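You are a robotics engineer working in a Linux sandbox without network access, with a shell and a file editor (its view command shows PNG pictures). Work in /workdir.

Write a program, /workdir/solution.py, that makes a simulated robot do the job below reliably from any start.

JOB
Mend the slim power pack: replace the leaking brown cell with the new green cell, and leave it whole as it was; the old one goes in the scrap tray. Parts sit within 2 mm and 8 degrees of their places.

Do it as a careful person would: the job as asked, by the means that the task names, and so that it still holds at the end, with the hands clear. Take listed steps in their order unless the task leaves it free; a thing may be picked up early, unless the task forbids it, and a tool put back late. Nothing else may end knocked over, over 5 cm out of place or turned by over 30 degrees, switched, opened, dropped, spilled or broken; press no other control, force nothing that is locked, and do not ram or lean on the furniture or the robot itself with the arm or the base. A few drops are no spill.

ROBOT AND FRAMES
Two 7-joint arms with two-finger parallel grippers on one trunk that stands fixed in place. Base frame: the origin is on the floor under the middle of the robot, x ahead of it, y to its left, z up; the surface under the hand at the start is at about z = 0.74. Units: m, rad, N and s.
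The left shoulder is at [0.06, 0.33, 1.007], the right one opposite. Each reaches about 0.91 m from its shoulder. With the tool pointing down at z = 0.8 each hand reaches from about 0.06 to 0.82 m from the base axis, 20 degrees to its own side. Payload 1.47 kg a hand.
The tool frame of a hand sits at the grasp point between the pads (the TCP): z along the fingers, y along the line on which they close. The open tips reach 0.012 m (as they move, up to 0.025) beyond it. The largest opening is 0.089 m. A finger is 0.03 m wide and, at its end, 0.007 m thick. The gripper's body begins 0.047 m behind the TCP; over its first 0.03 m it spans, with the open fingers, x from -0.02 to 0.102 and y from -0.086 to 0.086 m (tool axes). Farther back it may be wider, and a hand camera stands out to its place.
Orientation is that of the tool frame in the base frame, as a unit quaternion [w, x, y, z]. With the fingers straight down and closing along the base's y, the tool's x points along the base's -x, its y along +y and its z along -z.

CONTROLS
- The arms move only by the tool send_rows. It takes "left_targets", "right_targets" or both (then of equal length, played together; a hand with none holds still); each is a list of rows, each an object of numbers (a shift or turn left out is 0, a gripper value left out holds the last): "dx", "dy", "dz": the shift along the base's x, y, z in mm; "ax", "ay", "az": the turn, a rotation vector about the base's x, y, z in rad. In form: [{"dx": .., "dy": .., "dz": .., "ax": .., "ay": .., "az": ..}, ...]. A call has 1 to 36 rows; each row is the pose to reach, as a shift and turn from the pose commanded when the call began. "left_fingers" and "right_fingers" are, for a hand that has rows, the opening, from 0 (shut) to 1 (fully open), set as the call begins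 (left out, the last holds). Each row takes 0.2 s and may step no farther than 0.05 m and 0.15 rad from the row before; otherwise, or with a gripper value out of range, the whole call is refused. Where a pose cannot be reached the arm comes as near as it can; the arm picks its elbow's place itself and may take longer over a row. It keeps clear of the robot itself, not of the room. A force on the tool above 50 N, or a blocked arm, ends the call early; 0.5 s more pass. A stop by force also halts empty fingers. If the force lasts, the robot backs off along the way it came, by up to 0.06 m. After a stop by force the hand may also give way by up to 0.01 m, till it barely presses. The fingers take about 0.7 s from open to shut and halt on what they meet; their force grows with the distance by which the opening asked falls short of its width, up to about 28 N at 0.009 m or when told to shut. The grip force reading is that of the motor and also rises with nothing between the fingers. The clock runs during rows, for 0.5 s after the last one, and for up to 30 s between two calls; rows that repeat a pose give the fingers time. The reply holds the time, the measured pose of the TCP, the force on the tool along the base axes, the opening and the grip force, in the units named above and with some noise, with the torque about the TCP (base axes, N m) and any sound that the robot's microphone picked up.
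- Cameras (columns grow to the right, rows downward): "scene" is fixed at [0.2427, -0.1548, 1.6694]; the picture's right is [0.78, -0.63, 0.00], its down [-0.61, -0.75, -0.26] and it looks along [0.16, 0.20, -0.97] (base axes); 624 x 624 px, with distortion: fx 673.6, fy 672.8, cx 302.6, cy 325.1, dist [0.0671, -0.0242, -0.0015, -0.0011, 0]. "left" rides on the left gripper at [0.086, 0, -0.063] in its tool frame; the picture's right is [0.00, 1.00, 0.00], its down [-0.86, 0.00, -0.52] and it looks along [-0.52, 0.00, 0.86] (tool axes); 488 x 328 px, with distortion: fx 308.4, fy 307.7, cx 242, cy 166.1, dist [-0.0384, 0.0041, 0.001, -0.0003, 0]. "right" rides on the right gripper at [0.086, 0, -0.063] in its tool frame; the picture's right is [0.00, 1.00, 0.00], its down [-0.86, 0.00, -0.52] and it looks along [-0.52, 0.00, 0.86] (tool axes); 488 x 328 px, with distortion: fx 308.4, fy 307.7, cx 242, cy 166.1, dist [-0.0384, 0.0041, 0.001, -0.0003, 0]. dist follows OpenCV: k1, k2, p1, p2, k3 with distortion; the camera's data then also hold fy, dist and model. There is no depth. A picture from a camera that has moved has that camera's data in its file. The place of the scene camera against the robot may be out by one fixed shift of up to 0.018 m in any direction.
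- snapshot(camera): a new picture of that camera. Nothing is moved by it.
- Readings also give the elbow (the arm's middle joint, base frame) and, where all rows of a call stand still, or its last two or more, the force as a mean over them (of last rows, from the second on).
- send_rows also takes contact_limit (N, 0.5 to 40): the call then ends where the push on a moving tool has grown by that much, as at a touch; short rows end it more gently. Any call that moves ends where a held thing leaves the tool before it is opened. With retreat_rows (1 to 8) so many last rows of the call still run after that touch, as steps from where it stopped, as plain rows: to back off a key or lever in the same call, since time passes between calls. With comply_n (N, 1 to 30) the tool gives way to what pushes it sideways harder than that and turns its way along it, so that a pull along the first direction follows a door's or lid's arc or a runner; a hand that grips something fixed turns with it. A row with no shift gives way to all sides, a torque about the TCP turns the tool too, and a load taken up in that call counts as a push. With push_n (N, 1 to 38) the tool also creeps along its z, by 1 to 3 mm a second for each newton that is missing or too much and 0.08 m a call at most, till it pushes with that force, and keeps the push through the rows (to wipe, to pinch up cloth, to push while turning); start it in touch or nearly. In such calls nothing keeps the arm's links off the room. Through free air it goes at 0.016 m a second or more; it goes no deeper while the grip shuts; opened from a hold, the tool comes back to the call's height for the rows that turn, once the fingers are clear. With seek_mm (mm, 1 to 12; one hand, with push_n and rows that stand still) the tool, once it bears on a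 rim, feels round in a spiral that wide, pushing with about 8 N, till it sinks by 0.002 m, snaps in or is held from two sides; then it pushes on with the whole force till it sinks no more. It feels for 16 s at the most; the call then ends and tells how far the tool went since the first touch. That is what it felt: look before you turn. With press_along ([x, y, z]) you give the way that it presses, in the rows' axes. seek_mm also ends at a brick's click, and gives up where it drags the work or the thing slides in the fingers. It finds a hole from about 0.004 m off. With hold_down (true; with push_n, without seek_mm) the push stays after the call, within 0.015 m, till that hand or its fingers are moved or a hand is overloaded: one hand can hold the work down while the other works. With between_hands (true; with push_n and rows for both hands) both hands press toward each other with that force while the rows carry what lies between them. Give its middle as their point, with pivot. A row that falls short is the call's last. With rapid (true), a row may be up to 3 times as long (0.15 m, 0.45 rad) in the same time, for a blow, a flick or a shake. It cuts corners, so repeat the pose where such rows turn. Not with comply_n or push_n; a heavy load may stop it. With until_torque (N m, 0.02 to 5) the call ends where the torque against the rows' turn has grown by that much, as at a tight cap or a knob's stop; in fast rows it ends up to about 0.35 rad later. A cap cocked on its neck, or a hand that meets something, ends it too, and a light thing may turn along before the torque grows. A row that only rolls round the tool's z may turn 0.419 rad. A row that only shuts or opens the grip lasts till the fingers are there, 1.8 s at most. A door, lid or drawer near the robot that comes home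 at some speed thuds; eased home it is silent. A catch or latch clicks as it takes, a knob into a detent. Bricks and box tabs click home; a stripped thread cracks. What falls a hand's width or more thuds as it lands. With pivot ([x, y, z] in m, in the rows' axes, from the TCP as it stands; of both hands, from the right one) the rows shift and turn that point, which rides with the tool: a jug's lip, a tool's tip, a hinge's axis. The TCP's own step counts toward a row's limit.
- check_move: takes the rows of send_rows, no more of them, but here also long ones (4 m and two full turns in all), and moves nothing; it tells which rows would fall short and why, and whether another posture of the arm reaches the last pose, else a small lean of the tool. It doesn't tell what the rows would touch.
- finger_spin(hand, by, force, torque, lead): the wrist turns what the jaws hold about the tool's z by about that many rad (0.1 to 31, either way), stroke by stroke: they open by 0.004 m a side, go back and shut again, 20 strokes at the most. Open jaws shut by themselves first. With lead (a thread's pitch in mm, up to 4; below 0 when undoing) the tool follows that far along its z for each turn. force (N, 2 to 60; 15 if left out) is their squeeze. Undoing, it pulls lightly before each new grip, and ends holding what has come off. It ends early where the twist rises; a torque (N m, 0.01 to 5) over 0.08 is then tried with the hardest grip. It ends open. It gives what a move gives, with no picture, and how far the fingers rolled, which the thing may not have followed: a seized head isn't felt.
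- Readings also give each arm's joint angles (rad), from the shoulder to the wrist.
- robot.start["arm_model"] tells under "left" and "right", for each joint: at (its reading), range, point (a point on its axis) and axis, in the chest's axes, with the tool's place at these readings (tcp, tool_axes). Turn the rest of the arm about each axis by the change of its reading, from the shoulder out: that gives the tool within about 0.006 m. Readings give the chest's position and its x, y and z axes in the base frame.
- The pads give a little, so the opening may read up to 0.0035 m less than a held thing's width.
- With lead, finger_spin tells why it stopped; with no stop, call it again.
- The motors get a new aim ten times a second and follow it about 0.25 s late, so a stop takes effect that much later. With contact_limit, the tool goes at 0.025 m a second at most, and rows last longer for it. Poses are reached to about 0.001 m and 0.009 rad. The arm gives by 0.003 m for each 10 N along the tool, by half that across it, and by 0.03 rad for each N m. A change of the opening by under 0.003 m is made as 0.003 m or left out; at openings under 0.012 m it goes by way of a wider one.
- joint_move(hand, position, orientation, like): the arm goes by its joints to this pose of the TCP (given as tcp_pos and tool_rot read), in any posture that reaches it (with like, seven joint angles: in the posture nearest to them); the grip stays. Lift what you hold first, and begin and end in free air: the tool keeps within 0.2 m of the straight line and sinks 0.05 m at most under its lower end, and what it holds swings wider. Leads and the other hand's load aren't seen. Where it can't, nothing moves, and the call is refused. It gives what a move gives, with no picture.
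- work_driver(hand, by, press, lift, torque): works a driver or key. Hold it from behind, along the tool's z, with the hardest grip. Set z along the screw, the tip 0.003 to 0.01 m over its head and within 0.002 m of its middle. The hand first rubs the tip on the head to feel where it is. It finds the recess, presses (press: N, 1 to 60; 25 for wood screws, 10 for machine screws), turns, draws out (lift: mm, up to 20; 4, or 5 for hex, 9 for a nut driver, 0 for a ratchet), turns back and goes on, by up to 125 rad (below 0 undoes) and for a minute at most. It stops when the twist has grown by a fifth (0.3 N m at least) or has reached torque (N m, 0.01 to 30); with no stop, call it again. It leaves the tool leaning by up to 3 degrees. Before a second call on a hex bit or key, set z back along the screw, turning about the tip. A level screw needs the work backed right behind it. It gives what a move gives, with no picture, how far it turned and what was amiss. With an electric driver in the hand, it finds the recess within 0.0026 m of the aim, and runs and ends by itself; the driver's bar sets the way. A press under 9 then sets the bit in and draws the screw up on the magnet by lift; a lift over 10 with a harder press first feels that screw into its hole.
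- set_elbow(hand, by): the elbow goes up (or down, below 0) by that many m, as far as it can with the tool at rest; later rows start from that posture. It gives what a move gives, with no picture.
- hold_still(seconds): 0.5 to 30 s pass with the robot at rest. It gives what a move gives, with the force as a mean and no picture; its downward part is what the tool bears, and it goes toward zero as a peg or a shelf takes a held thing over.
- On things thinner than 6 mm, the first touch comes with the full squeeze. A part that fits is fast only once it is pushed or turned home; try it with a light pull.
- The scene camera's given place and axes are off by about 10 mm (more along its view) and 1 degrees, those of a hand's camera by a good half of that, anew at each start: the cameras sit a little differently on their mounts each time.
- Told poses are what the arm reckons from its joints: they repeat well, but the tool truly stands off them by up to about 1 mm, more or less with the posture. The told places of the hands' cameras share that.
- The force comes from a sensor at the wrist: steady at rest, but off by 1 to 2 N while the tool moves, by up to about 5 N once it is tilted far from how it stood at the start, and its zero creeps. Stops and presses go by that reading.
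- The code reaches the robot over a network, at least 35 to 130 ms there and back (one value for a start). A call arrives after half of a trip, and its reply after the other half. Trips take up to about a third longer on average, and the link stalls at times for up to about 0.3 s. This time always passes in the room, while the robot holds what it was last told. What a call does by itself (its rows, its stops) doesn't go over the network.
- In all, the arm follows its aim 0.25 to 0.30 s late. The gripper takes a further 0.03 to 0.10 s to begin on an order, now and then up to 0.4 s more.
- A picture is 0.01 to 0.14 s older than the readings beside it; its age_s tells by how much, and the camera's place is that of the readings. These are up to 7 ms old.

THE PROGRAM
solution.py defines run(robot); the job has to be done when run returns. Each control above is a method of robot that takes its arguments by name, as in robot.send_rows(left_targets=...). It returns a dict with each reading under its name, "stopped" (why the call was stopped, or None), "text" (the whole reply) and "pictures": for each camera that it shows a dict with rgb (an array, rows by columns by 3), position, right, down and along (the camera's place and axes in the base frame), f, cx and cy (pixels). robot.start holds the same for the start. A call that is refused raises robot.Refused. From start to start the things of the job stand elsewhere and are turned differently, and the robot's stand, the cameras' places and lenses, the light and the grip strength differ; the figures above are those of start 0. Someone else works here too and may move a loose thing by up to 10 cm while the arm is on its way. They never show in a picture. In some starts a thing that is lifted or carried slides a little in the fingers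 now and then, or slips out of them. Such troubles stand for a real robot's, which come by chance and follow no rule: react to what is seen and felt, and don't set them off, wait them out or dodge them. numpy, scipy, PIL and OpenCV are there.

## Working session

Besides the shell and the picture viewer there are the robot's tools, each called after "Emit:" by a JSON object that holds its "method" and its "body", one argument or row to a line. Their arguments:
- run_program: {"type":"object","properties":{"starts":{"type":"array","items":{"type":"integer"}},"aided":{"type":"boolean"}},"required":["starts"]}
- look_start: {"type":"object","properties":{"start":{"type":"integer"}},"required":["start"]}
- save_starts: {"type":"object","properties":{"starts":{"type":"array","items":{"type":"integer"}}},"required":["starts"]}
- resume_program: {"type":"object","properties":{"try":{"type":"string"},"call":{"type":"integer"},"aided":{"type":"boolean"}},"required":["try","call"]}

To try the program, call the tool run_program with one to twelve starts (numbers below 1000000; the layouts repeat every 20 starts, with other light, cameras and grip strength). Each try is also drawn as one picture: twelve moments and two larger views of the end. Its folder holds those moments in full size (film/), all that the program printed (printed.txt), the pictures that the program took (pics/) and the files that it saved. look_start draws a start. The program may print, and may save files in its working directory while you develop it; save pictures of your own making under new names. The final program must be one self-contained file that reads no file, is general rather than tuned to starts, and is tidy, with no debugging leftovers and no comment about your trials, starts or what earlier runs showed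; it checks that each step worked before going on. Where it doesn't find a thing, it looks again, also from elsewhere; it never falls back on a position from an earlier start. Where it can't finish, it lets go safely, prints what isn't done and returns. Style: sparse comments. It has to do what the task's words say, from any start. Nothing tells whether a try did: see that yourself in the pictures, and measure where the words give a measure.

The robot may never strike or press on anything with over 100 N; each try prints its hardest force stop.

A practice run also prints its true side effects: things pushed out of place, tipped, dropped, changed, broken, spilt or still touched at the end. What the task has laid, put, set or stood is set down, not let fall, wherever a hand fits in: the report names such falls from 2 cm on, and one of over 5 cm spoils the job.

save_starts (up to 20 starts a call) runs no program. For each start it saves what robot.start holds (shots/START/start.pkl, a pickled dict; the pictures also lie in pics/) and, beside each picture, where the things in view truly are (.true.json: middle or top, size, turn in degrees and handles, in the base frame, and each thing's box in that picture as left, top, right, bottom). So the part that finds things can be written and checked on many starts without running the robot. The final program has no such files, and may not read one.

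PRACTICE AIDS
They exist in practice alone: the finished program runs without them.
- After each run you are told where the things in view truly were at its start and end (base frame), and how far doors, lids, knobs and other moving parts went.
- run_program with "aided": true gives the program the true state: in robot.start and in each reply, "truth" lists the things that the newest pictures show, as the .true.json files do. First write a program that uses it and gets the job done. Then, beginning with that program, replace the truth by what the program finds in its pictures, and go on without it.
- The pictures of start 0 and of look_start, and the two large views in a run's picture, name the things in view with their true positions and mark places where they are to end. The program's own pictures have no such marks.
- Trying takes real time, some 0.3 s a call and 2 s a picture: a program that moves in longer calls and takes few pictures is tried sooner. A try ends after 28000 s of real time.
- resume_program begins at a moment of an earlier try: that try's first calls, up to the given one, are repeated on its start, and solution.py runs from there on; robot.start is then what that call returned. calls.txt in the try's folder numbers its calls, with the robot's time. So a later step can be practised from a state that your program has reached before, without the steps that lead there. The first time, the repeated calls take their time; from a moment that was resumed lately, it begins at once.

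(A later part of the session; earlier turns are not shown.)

View /tmp/m.png

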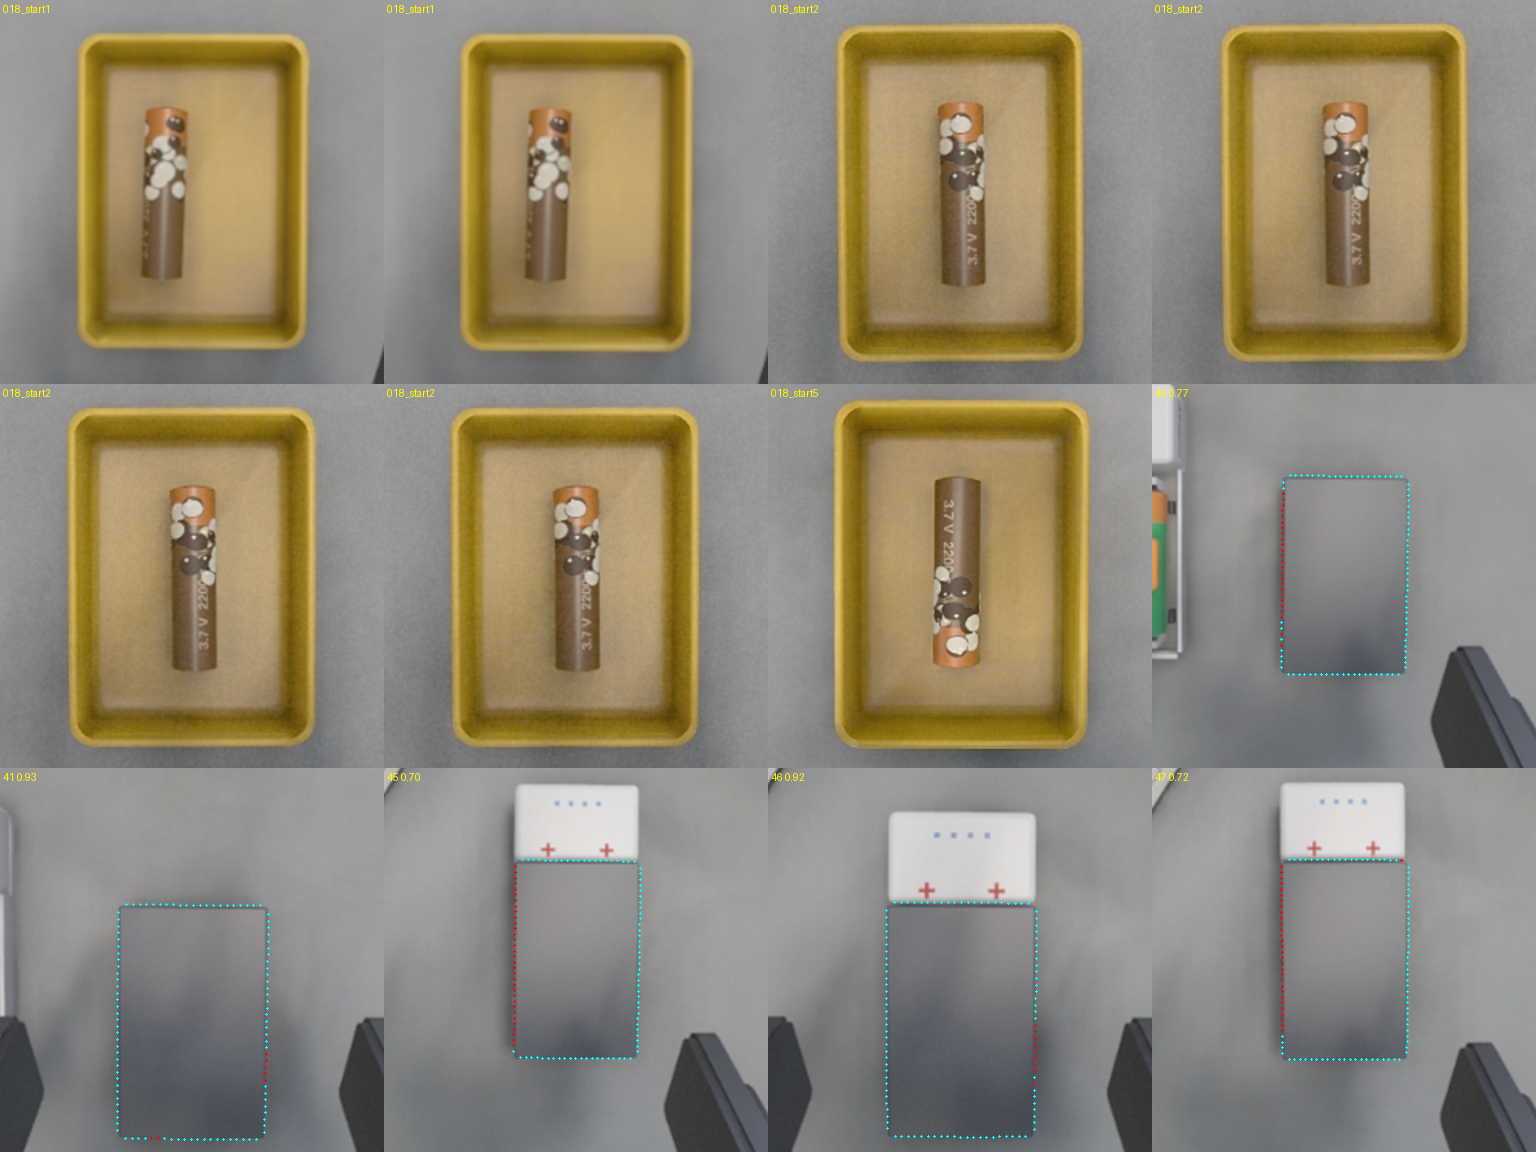

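```bash
cd /workdir && cat dev/p1.py
```

```text
"""Replace the power pack's leaking cell. The left hand does the work; the right one holds the pack."""
import pickle, time  #DBG
import cv2
import numpy as np
from numpy.linalg import inv, norm
from scipy.optimize import least_squares
from scipy.spatial.transform import Rotation

MM = 0.001
DEG = np.pi / 180
LOG = []  #DBG
def note(*a): LOG.append(' '.join(str(np.round(np.float64(x), 1).tolist()).replace(',', '') if isinstance(x, (np.ndarray, float, np.floating)) else str(x) for x in a))  #DBG
def six(T): return np.r_[T[:3, 3] / MM, rotvec(T) / DEG]  #DBG


class Trouble(Exception):
    """A step that did not work."""


# Poses are 4 x 4 matrices.

def shift(x=0.0, y=0.0, z=0.0):
    T = np.eye(4)
    T[:3, 3] = x, y, z
    return T


def turn(x=0.0, y=0.0, z=0.0):
    T = np.eye(4)
    T[:3, :3] = Rotation.from_rotvec([x, y, z]).as_matrix()
    return T


def flat(x, y, z, yaw):
    return shift(x, y, z) @ turn(z=yaw)


def nudge(v):
    return shift(*v[:3]) @ turn(*v[3:6])


def at_height(T, z):
    return shift(z=z - T[2, 3]) @ T


def apply(T, points):
    return np.asarray(points, float) @ T[:3, :3].T + T[:3, 3]


def rotvec(T):
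    return Rotation.from_matrix(T[:3, :3]).as_rotvec()


def yaw_of(T):
    return np.arctan2(-T[0, 1], T[1, 1])


def wrap(angle):
    return (angle + np.pi) % (2 * np.pi) - np.pi


def near(A, B, distance, angle):
    return norm(A[:3, 3] - B[:3, 3]) < distance and norm(rotvec(inv(A) @ B)) < angle


def tip_reach(gap):
    """How far the finger tips stand beyond the TCP at this opening."""
    return np.sqrt(0.055 ** 2 - (gap / 2 - 0.0085) ** 2) - 0.0296


def leaning(angle):
    """Fingers down, camera toward +x, the hand leaning back toward -x."""
    return turn(y=-angle) @ turn(x=np.pi)


def slant(gap):
    """The working pose, given for the pads' low corner: it clears the pack's posts and the camera looks straight down."""
    return leaning(30 * DEG) @ shift(0.0138, 0, 0.0006 - tip_reach(gap))


TABLE = 0.740
OPEN = 0.089
LENS = shift(0.0863, 0, -0.0632) @ turn(y=-31.13 * DEG) @ turn(z=np.pi / 2)

# The pack's frame lies on the table under its middle, with x toward the white head.
PACK_TOP = 27 * MM
MARKS = np.array([[31, -12.6, 27], [31, 12.6, 27]] + [[51.1, y, 27] for y in (-9, -3, 3, 9)]) * MM

# Weights of red, green and blue.
DARK = np.float32([-1, -1, -1]) / 3
GREEN = np.float32([-0.7, 1, -0.3])
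WARM = np.float32([0.7, 0, -0.7])
YELLOW = np.float32([0.3, 0.5, -0.8])


def blur(image, sigma):
    return cv2.GaussianBlur(image, (0, 0), sigma)


def sample(image, uv, outside=cv2.BORDER_REPLICATE):
    uv = np.float32(uv)
    grid = uv if uv.ndim == 3 else uv[None]
    values = cv2.remap(image, grid[..., 0], grid[..., 1], cv2.INTER_LINEAR, borderMode=outside)
    return values if uv.ndim == 3 else values[0]


def mesh(xs, ys, z):
    x, y = np.meshgrid(xs, ys)
    return np.stack([x, y, np.full_like(x, z, float)], -1)


class Shot:
    """A picture of the working hand's camera, scaled so that the bare table reads 1 in each colour."""

    def __init__(self, picture, tool, gap, lens):
        self.tool, self.gap = tool, gap
        self.focal = np.array([picture["f"], picture["fy"]])
        self.centre = np.array([picture["cx"], picture["cy"]])
        self.dist = np.array(picture["dist"], float)
        rgb = np.float32(picture["rgb"]) + 1
        grey = rgb.mean(2)
        lit = grey > 0.6 * np.median(grey)
        self.image = np.float32(rgb / np.median(rgb[lit] / grey[lit, None], 0) / np.median(grey[lit]))
        self.mount(lens)

    def mount(self, lens):
        self.eye = self.tool @ lens
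        self.frame = np.pad(np.ones(np.subtract(self.image.shape[:2], 4), np.float32), 2)
        self.clear = self.frame.copy()
        section = ((-0.5, 0), (8, 0), (13, -14), (18, -50), (-0.5, -50))
        for side in (-1, 1):
            finger = [[x, side * (self.gap / 2 + y * MM), tip_reach(self.gap) + z * MM]
                      for x in (-0.0155, 0.017) for y, z in section]
            corners = np.int32(self.pixels(apply(self.tool, finger)).round())
            cv2.fillConvexPoly(self.clear, cv2.convexHull(corners), 0)

    def pixels(self, points, eye=None):
        eye = self.eye if eye is None else eye
        p = (points - eye[:3, 3]) @ eye[:3, :3]
        x, y = np.moveaxis((p[..., :2] / np.maximum(p[..., 2:], MM)).clip(-2, 2), -1, 0)
        k1, k2, p1, p2, k3 = self.dist
        r = x * x + y * y
        g = 1 + r * (k1 + r * (k2 + r * k3))
        return self.centre + self.focal * np.stack([x * g + 2 * p1 * x * y + p2 * (r + 2 * x * x),
                                                    y * g + p1 * (r + 2 * y * y) + 2 * p2 * x * y], -1)

    def points(self, uv, z):
        xy = cv2.undistortPoints((np.reshape(uv, (-1, 1, 2)) - self.centre) / self.focal, np.eye(3), self.dist)[:, 0]
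        rays = np.c_[xy, np.ones(len(xy))] @ self.eye[:3, :3].T
        return self.eye[:3, 3] + rays * (z - self.eye[2, 3]) / np.minimum(rays[:, 2:], -0.3)

    def scale(self, z):
        """Pixels to the millimetre at this height."""
        return self.focal[0] * MM / (self.eye[2, 3] - z)

    def colours(self, points):
        return sample(self.image, self.pixels(points))

    def sees(self, points):
        uv = self.pixels(points)
        between = abs(apply(inv(self.tool), points)[..., 1]) < self.gap / 2 + 0.6 * MM
        clear, frame = (sample(mask, uv, cv2.BORDER_CONSTANT) for mask in (self.clear, self.frame))
        return np.where(between, frame, clear) > 0.99

    def edges(self, pose, lines, colour, reach, least):
        """Where, across each expected edge, the colour falls most steeply from inside to outside."""
        uv, ahead, out = (self.pixels(apply(pose, lines[0] + step * MM)) for step in (0, lines[1], lines[2]))
        normal = (ahead - uv)[:, ::-1] * [1, -1] / np.maximum(norm(ahead - uv, axis=1, keepdims=True), 1e-9)
        normal *= np.sign(((out - uv) * normal).sum(1, keepdims=True))
        steps = np.arange(-reach - 1, reach + 1.1, 0.5)
        profile = sample(blur(self.image @ colour, 0.8), uv[:, None] + normal[:, None] * steps[:, None])
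        fall = profile[:, :-2] - profile[:, 2:]
        best = (fall * (1 - 0.4 * (steps[1:-1] / reach) ** 2))[:, 1:-1].argmax(1) + 1
        a, b, c = (fall[np.arange(len(best)), best + i] for i in (-1, 0, 1))
        offset = steps[best + 1] + 0.25 * ((a - c) / np.minimum(a + c - 2 * b, -1e-6)).clip(-2, 2)
        return uv + normal * offset[:, None], normal, (b > least) & (abs(offset) < reach - 0.25)


def outline(segments, spacing=1.5):
    """Points, directions and outward directions along segments (start, end, outward) given in mm."""
    rows = []
    for start, end, outward in segments:
        length = norm(np.subtract(end, start))
        for point in np.linspace(start, end, int(length / spacing) + 2):
            rows.append([point * MM, np.subtract(end, start) / length, outward])
    return np.moveaxis(np.array(rows, float), 1, 0)


def box_sides(eye, x, y, height, corner, inset=0):
    """A box's outline as seen from the eye: the foot of each side that shows, else its top edge."""
    segments, beyond = [], 3 + inset * eye[2] / height
    for s in (-1, 1):
        u, z = (x - inset, -height) if s * eye[0] > x + beyond else (x, 0)
        segments.append(((s * u, corner - y, z), (s * u, y - corner, z), (s, 0, 0)))
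        v, z = (y - inset, -height) if s * eye[1] > y + beyond else (y, 0)
        segments.append(((corner - x, s * v, z), (x - corner, s * v, z), (0, s, 0)))
    return segments


def cell_sides(eye, start, end):
    across = np.array([0, eye[2], -eye[1]]) / np.hypot(eye[1], eye[2])
    return [(s * 8 * across + [start, 0, 0], s * 8 * across + [end, 0, 0], s * across) for s in (-1, 1)]


def cell_ring(eye, x, outward):
    angles = np.arctan2(eye[1], eye[2]) + np.array([-0.75, -0.25, 0.25, 0.75])
    ring = [(x, 8 * np.sin(a), 8 * np.cos(a)) for a in angles]
    return [(a, b, (outward, 0, 0)) for a, b in zip(ring, ring[1:])]


# A shape gives, for an eye in the thing's own frame (mm), its outlines with their colours and least contrasts.

def cover_shape(eye):
    return [(outline(box_sides(eye, 43, 27, 18, 3), 2.5), DARK, 0.018)]


def tray_shape(eye):
    return [(outline(box_sides(eye, 55, 40, 30, 8, 2.5), 3), YELLOW, 0.04)]


def clamp_shape(eye):
    segments = []
    for s in (-1, 1):
        ends, sides = (-3 if s * eye[1] > 26 else -0.5), (-3 if s * eye[0] > 17 else -0.5)
        segments.append(((-7.5, 20.1 * s, ends), (7.5, 20.1 * s, ends), (0, s, 0)))
        segments.append(((21.25 * s, -3, -4.5), (21.25 * s, 3, -4.5), (s, 0, 0)))
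        for t in (-1, 1):
            segments.append(((11 * s, 6.5 * t, sides), (11 * s, 16.5 * t, sides), (s, 0, 0)))
            segments.append(((14 * s, 4.45 * t, -4.3), (19 * s, 4.45 * t, -4.3), (0, t, 0)))
    return [(outline(segments, 1.2), WARM, 0.04)]


def new_cell_shape(eye):
    return [(outline(cell_sides(eye, -30, 16) + cell_ring(eye, -32, -1) + cell_ring(eye, 18.5, 1)), GREEN, 0.025),
            (outline(cell_sides(eye, 21, 29) + cell_ring(eye, 31.5, 1)), WARM, 0.04)]


def old_cell_shape(eye):
    return [(outline(cell_sides(eye, -30, 29) + cell_ring(eye, -32, -1) + cell_ring(eye, 31.5, 1)), WARM, 0.015)]


def scrapped_cell_shape(eye):
    return [(outline(cell_sides(eye, -30, 16) + cell_ring(eye, -32, -1)), -YELLOW, 0.025)]


def looks_right(shot, shape, pose):
    """Whether the inside of a matched outline has the thing's own colour."""
    xs, ys = {tray_shape: ([-45, -20, 0, 20, 45], [-37.5, 37.5]), cover_shape: (range(-36, 37, 6), range(-20, 21, 5)),
              clamp_shape: (range(-8, 9, 4), range(-16, 17, 4))}.get(shape, (range(-28, 5, 2), [-5, 0, 5]))
    points = apply(pose, mesh(xs, ys, 0).reshape(-1, 3) * MM)
    r, g, b = shot.colours(points[shot.sees(points)]).T if shot.sees(points).any() else np.zeros((3, 1))
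    right = {tray_shape: b < 0.55 * g, new_cell_shape: g > 1.2 * r, clamp_shape: r > 1.45 * g,
             cover_shape: (r < 1.08 * b) & (g < 1.08 * b)}.get(shape, (r > 1.1 * g) & (r < 1.1) & (b > 0.45 * g))
    return right.mean() > (0.9 if shape is cover_shape else 0.5)


FINGER = np.array([[(16.2, 47.8, 9.75), (16.2, 50.4, 9.75), (1, 0, 1)],
                   [(13.2, 44.4, 10.8), (-9.8, 44.4, 10.8), (0, -1, 1)],
                   [(-14.2, 44.4, 5.7), (-14.2, 44.4, -8.3), (-1, -1, 0)],
                   [(16.2, 51.3, 8.2), (16.2, 51.3, -0.3), (1, 1, 0)]])
OPEN_FINGERS = outline(np.r_[FINGER, FINGER * [1, -1, 1]], 1.6)


def solve(misses, start, spread, slack):
    """Least squares that discounts misses well over slack pixels and keeps each unknown within about its spread."""
    def errors(v):
        miss = misses(v)
        return np.r_[miss / (1 + (miss / slack) ** 2) ** 0.33, v / spread]

    return least_squares(errors, start, x_scale=MM, max_nfev=30).x


def fit(shots, shape, pose, spread, reaches=(8, 4, 2.5)):
    """Pull a shape onto the pictures' edges, straying by about spread (mm, degrees). Gives the pose and the share that fits."""
    spread = np.multiply(spread, [MM] * 3 + [DEG] * 3)
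    v = np.zeros(6)
    for reach in reaches:
        now, matches, expected = pose @ nudge(v), [], 0
        for shot in shots:
            groups = [(lines[0], *shot.edges(now, lines, colour, reach, least))
                      for lines, colour, least in shape(apply(inv(now), shot.eye[:3, 3]) / MM)]
            points, uv, normal, found = map(np.concatenate, zip(*groups))
            visible = shot.sees(apply(now, points))
            expected += max(visible.sum(), 0.5 * len(points))
            matches.append((shot, points[found & visible], uv[found & visible], normal[found & visible]))

        def misses(v):
            moved = pose @ nudge(v)
            return np.concatenate([((shot.pixels(apply(moved, points)) - uv) * normal).sum(1) for shot, points, uv, normal in matches])

        v = solve(misses, v, spread, reach / 5)
    return pose @ nudge(v), (abs(misses(v)) < 1.2).sum() / expected


def candidates(shot, shape, z, allowed, count=4):
    """The likeliest flat poses of a shape anywhere in the picture."""
    pitch = 2 * MM
    h, w = shot.image.shape[:2]
    seen = shot.points([[0, 0], [w, 0], [0, h], [w, h]], z)
    grid = mesh(*(np.arange(seen[:, i].min() - 0.02, seen[:, i].max() + 0.02, pitch) for i in (0, 1)), z)
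    uv = shot.pixels(grid)
    view = sample(blur(shot.image, max(0.6, shot.scale(z))), uv)
    valid = cv2.erode(sample(shot.clear, uv, cv2.BORDER_CONSTANT), np.ones((3, 3)))
    groups = []
    for lines, colour, least in shape(np.array([0, 0, 1000.0])):
        slope = np.stack(np.gradient(view @ colour)[::-1], -1) * valid[..., None]
        slope /= norm(slope, axis=2, keepdims=True) + 1.5 * least
        groups.append((lines, blur(slope, 0.9)))
    total = sum(len(lines[0]) for lines, _ in groups)
    radius = int(max(norm(lines[0], axis=1).max() for lines, _ in groups) / pitch) + 1
    yaws = np.arange(0, 360, 5) * DEG
    scores = np.zeros((len(yaws), *valid.shape), np.float32)
    for score, yaw in zip(scores, yaws):
        for lines, slope in groups:
            u, v = (apply(turn(z=yaw), lines[0])[:, :2] / pitch + radius).round().astype(int).T
            kernel = np.zeros((2 * radius + 1, 2 * radius + 1, 2), np.float32)
            np.add.at(kernel, (v, u), -apply(turn(z=yaw), lines[2])[:, :2] / total)
            for i in (0, 1):
                score += cv2.filter2D(slope[..., i], -1, kernel[..., i], borderType=cv2.BORDER_CONSTANT)
    best = scores.max(0) * allowed(grid)
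    poses = []
    while len(poses) < count and best.max() > 0.15:
        v, u = np.unravel_index(best.argmax(), best.shape)
        poses.append(flat(*grid[v, u], yaws[scores[:, v, u].argmax()]))
        cv2.circle(best, (int(u), int(v)), 6, 0, -1)
    return poses


def spot(shot, point, colour, radius):
    """The centre, in pixels, of a small coloured mark on white near the point."""
    uv = shot.pixels(point)
    offsets = np.moveaxis(np.mgrid[-1.3:1.31:0.1, -1.3:1.31:0.1], 0, -1)
    far = norm(offsets, axis=2)
    offsets *= max(2.2, radius * shot.scale(point[2]))
    for _ in range(5):
        patch = sample(shot.image, uv + offsets)
        white = np.median(patch[(far > 1) & (far < 1.3)], 0)
        ink = (patch / white - 1) @ np.float32(colour) * (far < 1)
        if ink.max() < 0.08 or white.min() < 0.7:
            return None
        ink = np.maximum(ink - 0.25 * ink.max(), 0)
        uv = uv + np.tensordot(ink, offsets) / ink.sum()
    return uv if sample(shot.clear, [uv], cv2.BORDER_CONSTANT)[0] > 0.99 else None


def marks_seen(shot, pack):
    """Which of the head's two crosses and four lamps show, and where."""
    looks = [((0.5, -1, -0.3), 3.6)] * 2 + [((-1, -0.3, 0.5), 2.4)] * 4
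    found = [spot(shot, point, *look) for point, look in zip(apply(pack, MARKS), looks)]
    index = np.flatnonzero([uv is not None for uv in found])
    return index, np.reshape([found[i] for i in index], (-1, 2))


def fit_pack(shot, pack):
    for count, tolerance in ((2, 6 * MM), (6, 1.5 * MM)):
        index, uv = marks_seen(shot, pack)
        if list(index[:2]) != [0, 1]:
            return None
        seen, marks = shot.points(uv[:count], pack[2, 3] + PACK_TOP), MARKS[index[:count]]
        good = norm(seen - apply(pack, marks), axis=1) < tolerance
        if not good[:2].all():
            return None
        seen, marks = seen[good] @ [1, 1j, 0], marks[good] @ [1, 1j, 0]
        yaw = np.angle(np.vdot(marks - marks.mean(), seen - seen.mean()))
        origin = seen.mean() - marks.mean() * np.exp(1j * yaw)
        pack = flat(origin.real, origin.imag, pack[2, 3], yaw)
    return pack


def find_pack(shot, table, allowed):
    """The pack's pose, from two red crosses on a head that is whiter than all round it."""
    r, g, b = np.moveaxis(shot.image, 2, 0)
    scale = shot.scale(table + PACK_TOP)
    red = (r - (g + b) / 2) / (blur(g, 2 * scale) + 0.1)
    red = blur(red, 1.2 * scale) - blur(red, 3 * scale)
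    v, u = np.nonzero((red == cv2.dilate(red, np.ones((7, 7)))) & (red > 0.025) & (blur(b, 3 * scale) > 0.65))
    order = np.argsort(-red[v, u])[:40]
    if len(order) < 2:
        return None
    places = shot.points(np.c_[u, v][order], table + PACK_TOP)
    places = places[allowed(places)]
    head = np.array([[x, y, 27] for x in (38, 45) for y in (-21, -7, 7, 21)]) * MM
    around = np.array([[x, s * y, 27] for x, y in ((44, 39), (15, 12.5), (0, 12.5)) for s in (-1, 1)]) * MM
    best, pack = 0.1, None
    for a in places:
        for b in places[abs(norm(places - a, axis=1) - 0.0252) < 0.003]:
            pose = flat(*(a + b)[:2] / 2, table, np.arctan2(a[0] - b[0], b[1] - a[1])) @ shift(-MARKS[0, 0])
            white = np.sort(shot.colours(apply(pose, head)).min(1))[1]
            score = 1 - np.sort(shot.colours(apply(pose, around)).min(1))[-2] / white
            fitted = fit_pack(shot, pose) if white > 0.8 and score > best else None
            if fitted is not None and len(marks_seen(shot, fitted)[0]) > 3:
                best, pack = score, fitted
    return pack


def finger_edges(shots, lens, reach):
    """The open fingers' edges, from those pictures that have something plain and light behind them."""
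    seen = []
    for shot in shots:
        shot.mount(lens)
        uv, normal, found = shot.edges(shot.tool, OPEN_FINGERS, DARK, reach, 0.07)
        behind = sample(shot.image, uv + 3 * normal)
        found &= (behind.min(1) > 0.6) & (np.ptp(behind, axis=1) < 0.2) & (sample(shot.frame, uv, cv2.BORDER_CONSTANT) > 0.99)
        seen.append(np.where(found[:, None], uv, np.nan))
    found = np.isfinite(seen)[..., 0].any(0)
    return OPEN_FINGERS[0][found], np.nanmedian(np.array(seen)[:, found], 0), normal[found]


def calibrate(shots, views=(), pack=np.eye(4)):
    """The camera's true place on the hand, from the open fingers and from views (shot, indices, pixels) of the pack's marks."""
    pixels = shots[0].pixels
    backdrop = blur(np.max([shot.image.min(2) for shot in shots], 0).clip(0, 0.9), 1)
    offsets = np.moveaxis(np.mgrid[-14:15, -14:15, -26:27:2], 0, -1).reshape(-1, 1, 3) * MM
    outside, inside = (sample(backdrop, pixels(OPEN_FINGERS[0] + s * OPEN_FINGERS[2] - offsets @ LENS[:3, :3].T, LENS))
                       for s in (MM, -MM))
    v = np.r_[offsets[(outside - inside).mean(1).argmax(), 0], np.zeros(7)]
    spread = np.array([6, 6, 8, 10, 10, 10, 50, 50, 0.7, 200]) * MM
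    for reach in (6, 3, 3):
        points, uv, normal = finger_edges(shots, LENS @ nudge(v), reach)

        def misses(v):
            lens, moved = LENS @ nudge(v), pack @ flat(*v[6:])
            marks = [(pixels(apply(moved, MARKS[i]), shot.tool @ lens) - seen).ravel() for shot, i, seen in views]
            return np.concatenate([2 * ((pixels(points, lens) - uv) * normal).sum(1), *marks])

        v = solve(misses, v, 3 * spread, reach / 4)
    both = min((points[:, 1] > 0).sum(), (points[:, 1] < 0).sum()) > 9
    miss = np.percentile(abs(misses(v)), 85) if both else np.inf
    note('calib', v / MM, 'miss x100', miss * 100, len(points), len(views))  #DBG
    return LENS @ nudge(v), pack @ flat(*v[6:]), miss


class Bench:
    """A map of the bare table, and the leaflet that stands at its far side."""
    PITCH = 2 * MM

    def __init__(self, shots, table):
        self.grid = mesh(np.arange(0.1, 0.85, self.PITCH), np.arange(-0.5, 0.56, self.PITCH), table)
        self.seen, self.free = np.any([self.read(shot) for shot in shots], 0)
        self.leaflet = self.find_leaflet()

    def read(self, shot):
        uv = shot.pixels(self.grid)
        view = np.log(sample(blur(shot.image, 1.1 * shot.scale(self.grid[0, 0, 2])), uv))
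        seen = cv2.erode(sample(shot.clear, uv, cv2.BORDER_CONSTANT), np.ones((5, 5))) > 0.99
        grey = view.mean(2)
        plain = seen & (np.hypot(*np.gradient(grey)) < 0.035) & (np.ptp(view, axis=2) < 0.25) & (grey > -0.7)
        count, labels, stats, _ = cv2.connectedComponentsWithStats(cv2.erode(np.uint8(plain), np.ones((3, 3))))
        wide = [i for i in range(1, count) if stats[i, 4] > 2000 and abs(np.median(grey[labels == i])) < 0.22]
        return seen, cv2.dilate(np.uint8(np.isin(labels, wide)), np.ones((3, 3))) > 0

    def update(self, shot):
        seen, free = self.read(shot)
        self.free[seen] = free[seen]

    def cells(self, points):
        return (points[..., :2] - self.grid[0, 0, :2]) / self.PITCH

    def find_leaflet(self):
        """The middle of the leaflet's foot: a long straight border of the bare table. Its x points into the leaflet."""
        free = np.float32(self.free)
        taken = np.float32(self.seen & ~self.free)
        best, pose = 0.15, flat(0.75, 0, self.grid[0, 0, 2], 0)
        for yaw in np.arange(-30, 31) * DEG:
            strip = apply(flat(0.62, 0, self.grid[0, 0, 2], yaw), mesh(np.arange(-0.2, 0.2, 0.002), np.arange(-0.45, 0.45, 0.005), 0))
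            before, beyond = (sample(m, self.cells(strip), cv2.BORDER_CONSTANT) for m in (free, taken))
            border = before[:, :-6] * beyond[:, 3:-3] * beyond[:, 6:] - 0.2 * before[:, 6:]
            score = cv2.blur(border, (3, 84), borderType=cv2.BORDER_CONSTANT)
            v, u = np.unravel_index(score.argmax(), score.shape)
            if score[v, u] > best:
                best, pose = score[v, u], flat(*strip[v, u + 4], yaw)
        note('leaflet', pose[:2, 3] / MM, yaw_of(pose) / DEG, best * 100)  #DBG
        return pose

    def open_table(self, points):
        x, y, _ = np.moveaxis(apply(inv(self.leaflet), points), -1, 0)
        return ((x < 0) | (abs(y) > 0.24)) & (abs(points[..., 1]) < 0.47) & (points[..., 0] < 0.8)

    def is_free(self, pose, half):
        patch = apply(pose, mesh(*(np.linspace(-h, h, int(h / 0.0015)) for h in half), 0))
        return self.open_table(patch).all() and sample(np.float32(self.free), self.cells(patch), cv2.BORDER_CONSTANT).min() > 0.4

    def mark(self, pose, half):
        x, y, _ = np.moveaxis(apply(inv(pose), self.grid), -1, 0)
        self.free[(abs(x) < half[0]) & (abs(y) < half[1])] = False

    def clearance(self, tools, gap):
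        """The least distance of the hand from the leaflet over these poses."""
        wide = 0.03 + gap / 2
        balls = np.array([[0, s * y, z, r] for s in (-1, 1) for y, z, r in ((gap / 2, 0.008, 0.022), (wide, -0.05, 0.025))]
                         + [[0.094, 0, -0.079, 0.023], [0.005, 0, -0.09, 0.052]]
                         + [[0, 0, z, 0.05] for z in (-0.15, -0.2, -0.25, -0.29)])
        x, y, z = np.concatenate([apply(inv(self.leaflet) @ T, balls[:, :3]) for T in tools]).T
        face = z * np.sin(28 * DEG) - x * np.cos(28 * DEG)
        return (np.max([face, abs(y) - 0.23, z - 0.27], 0) - np.tile(balls[:, 3], len(tools))).min()
```

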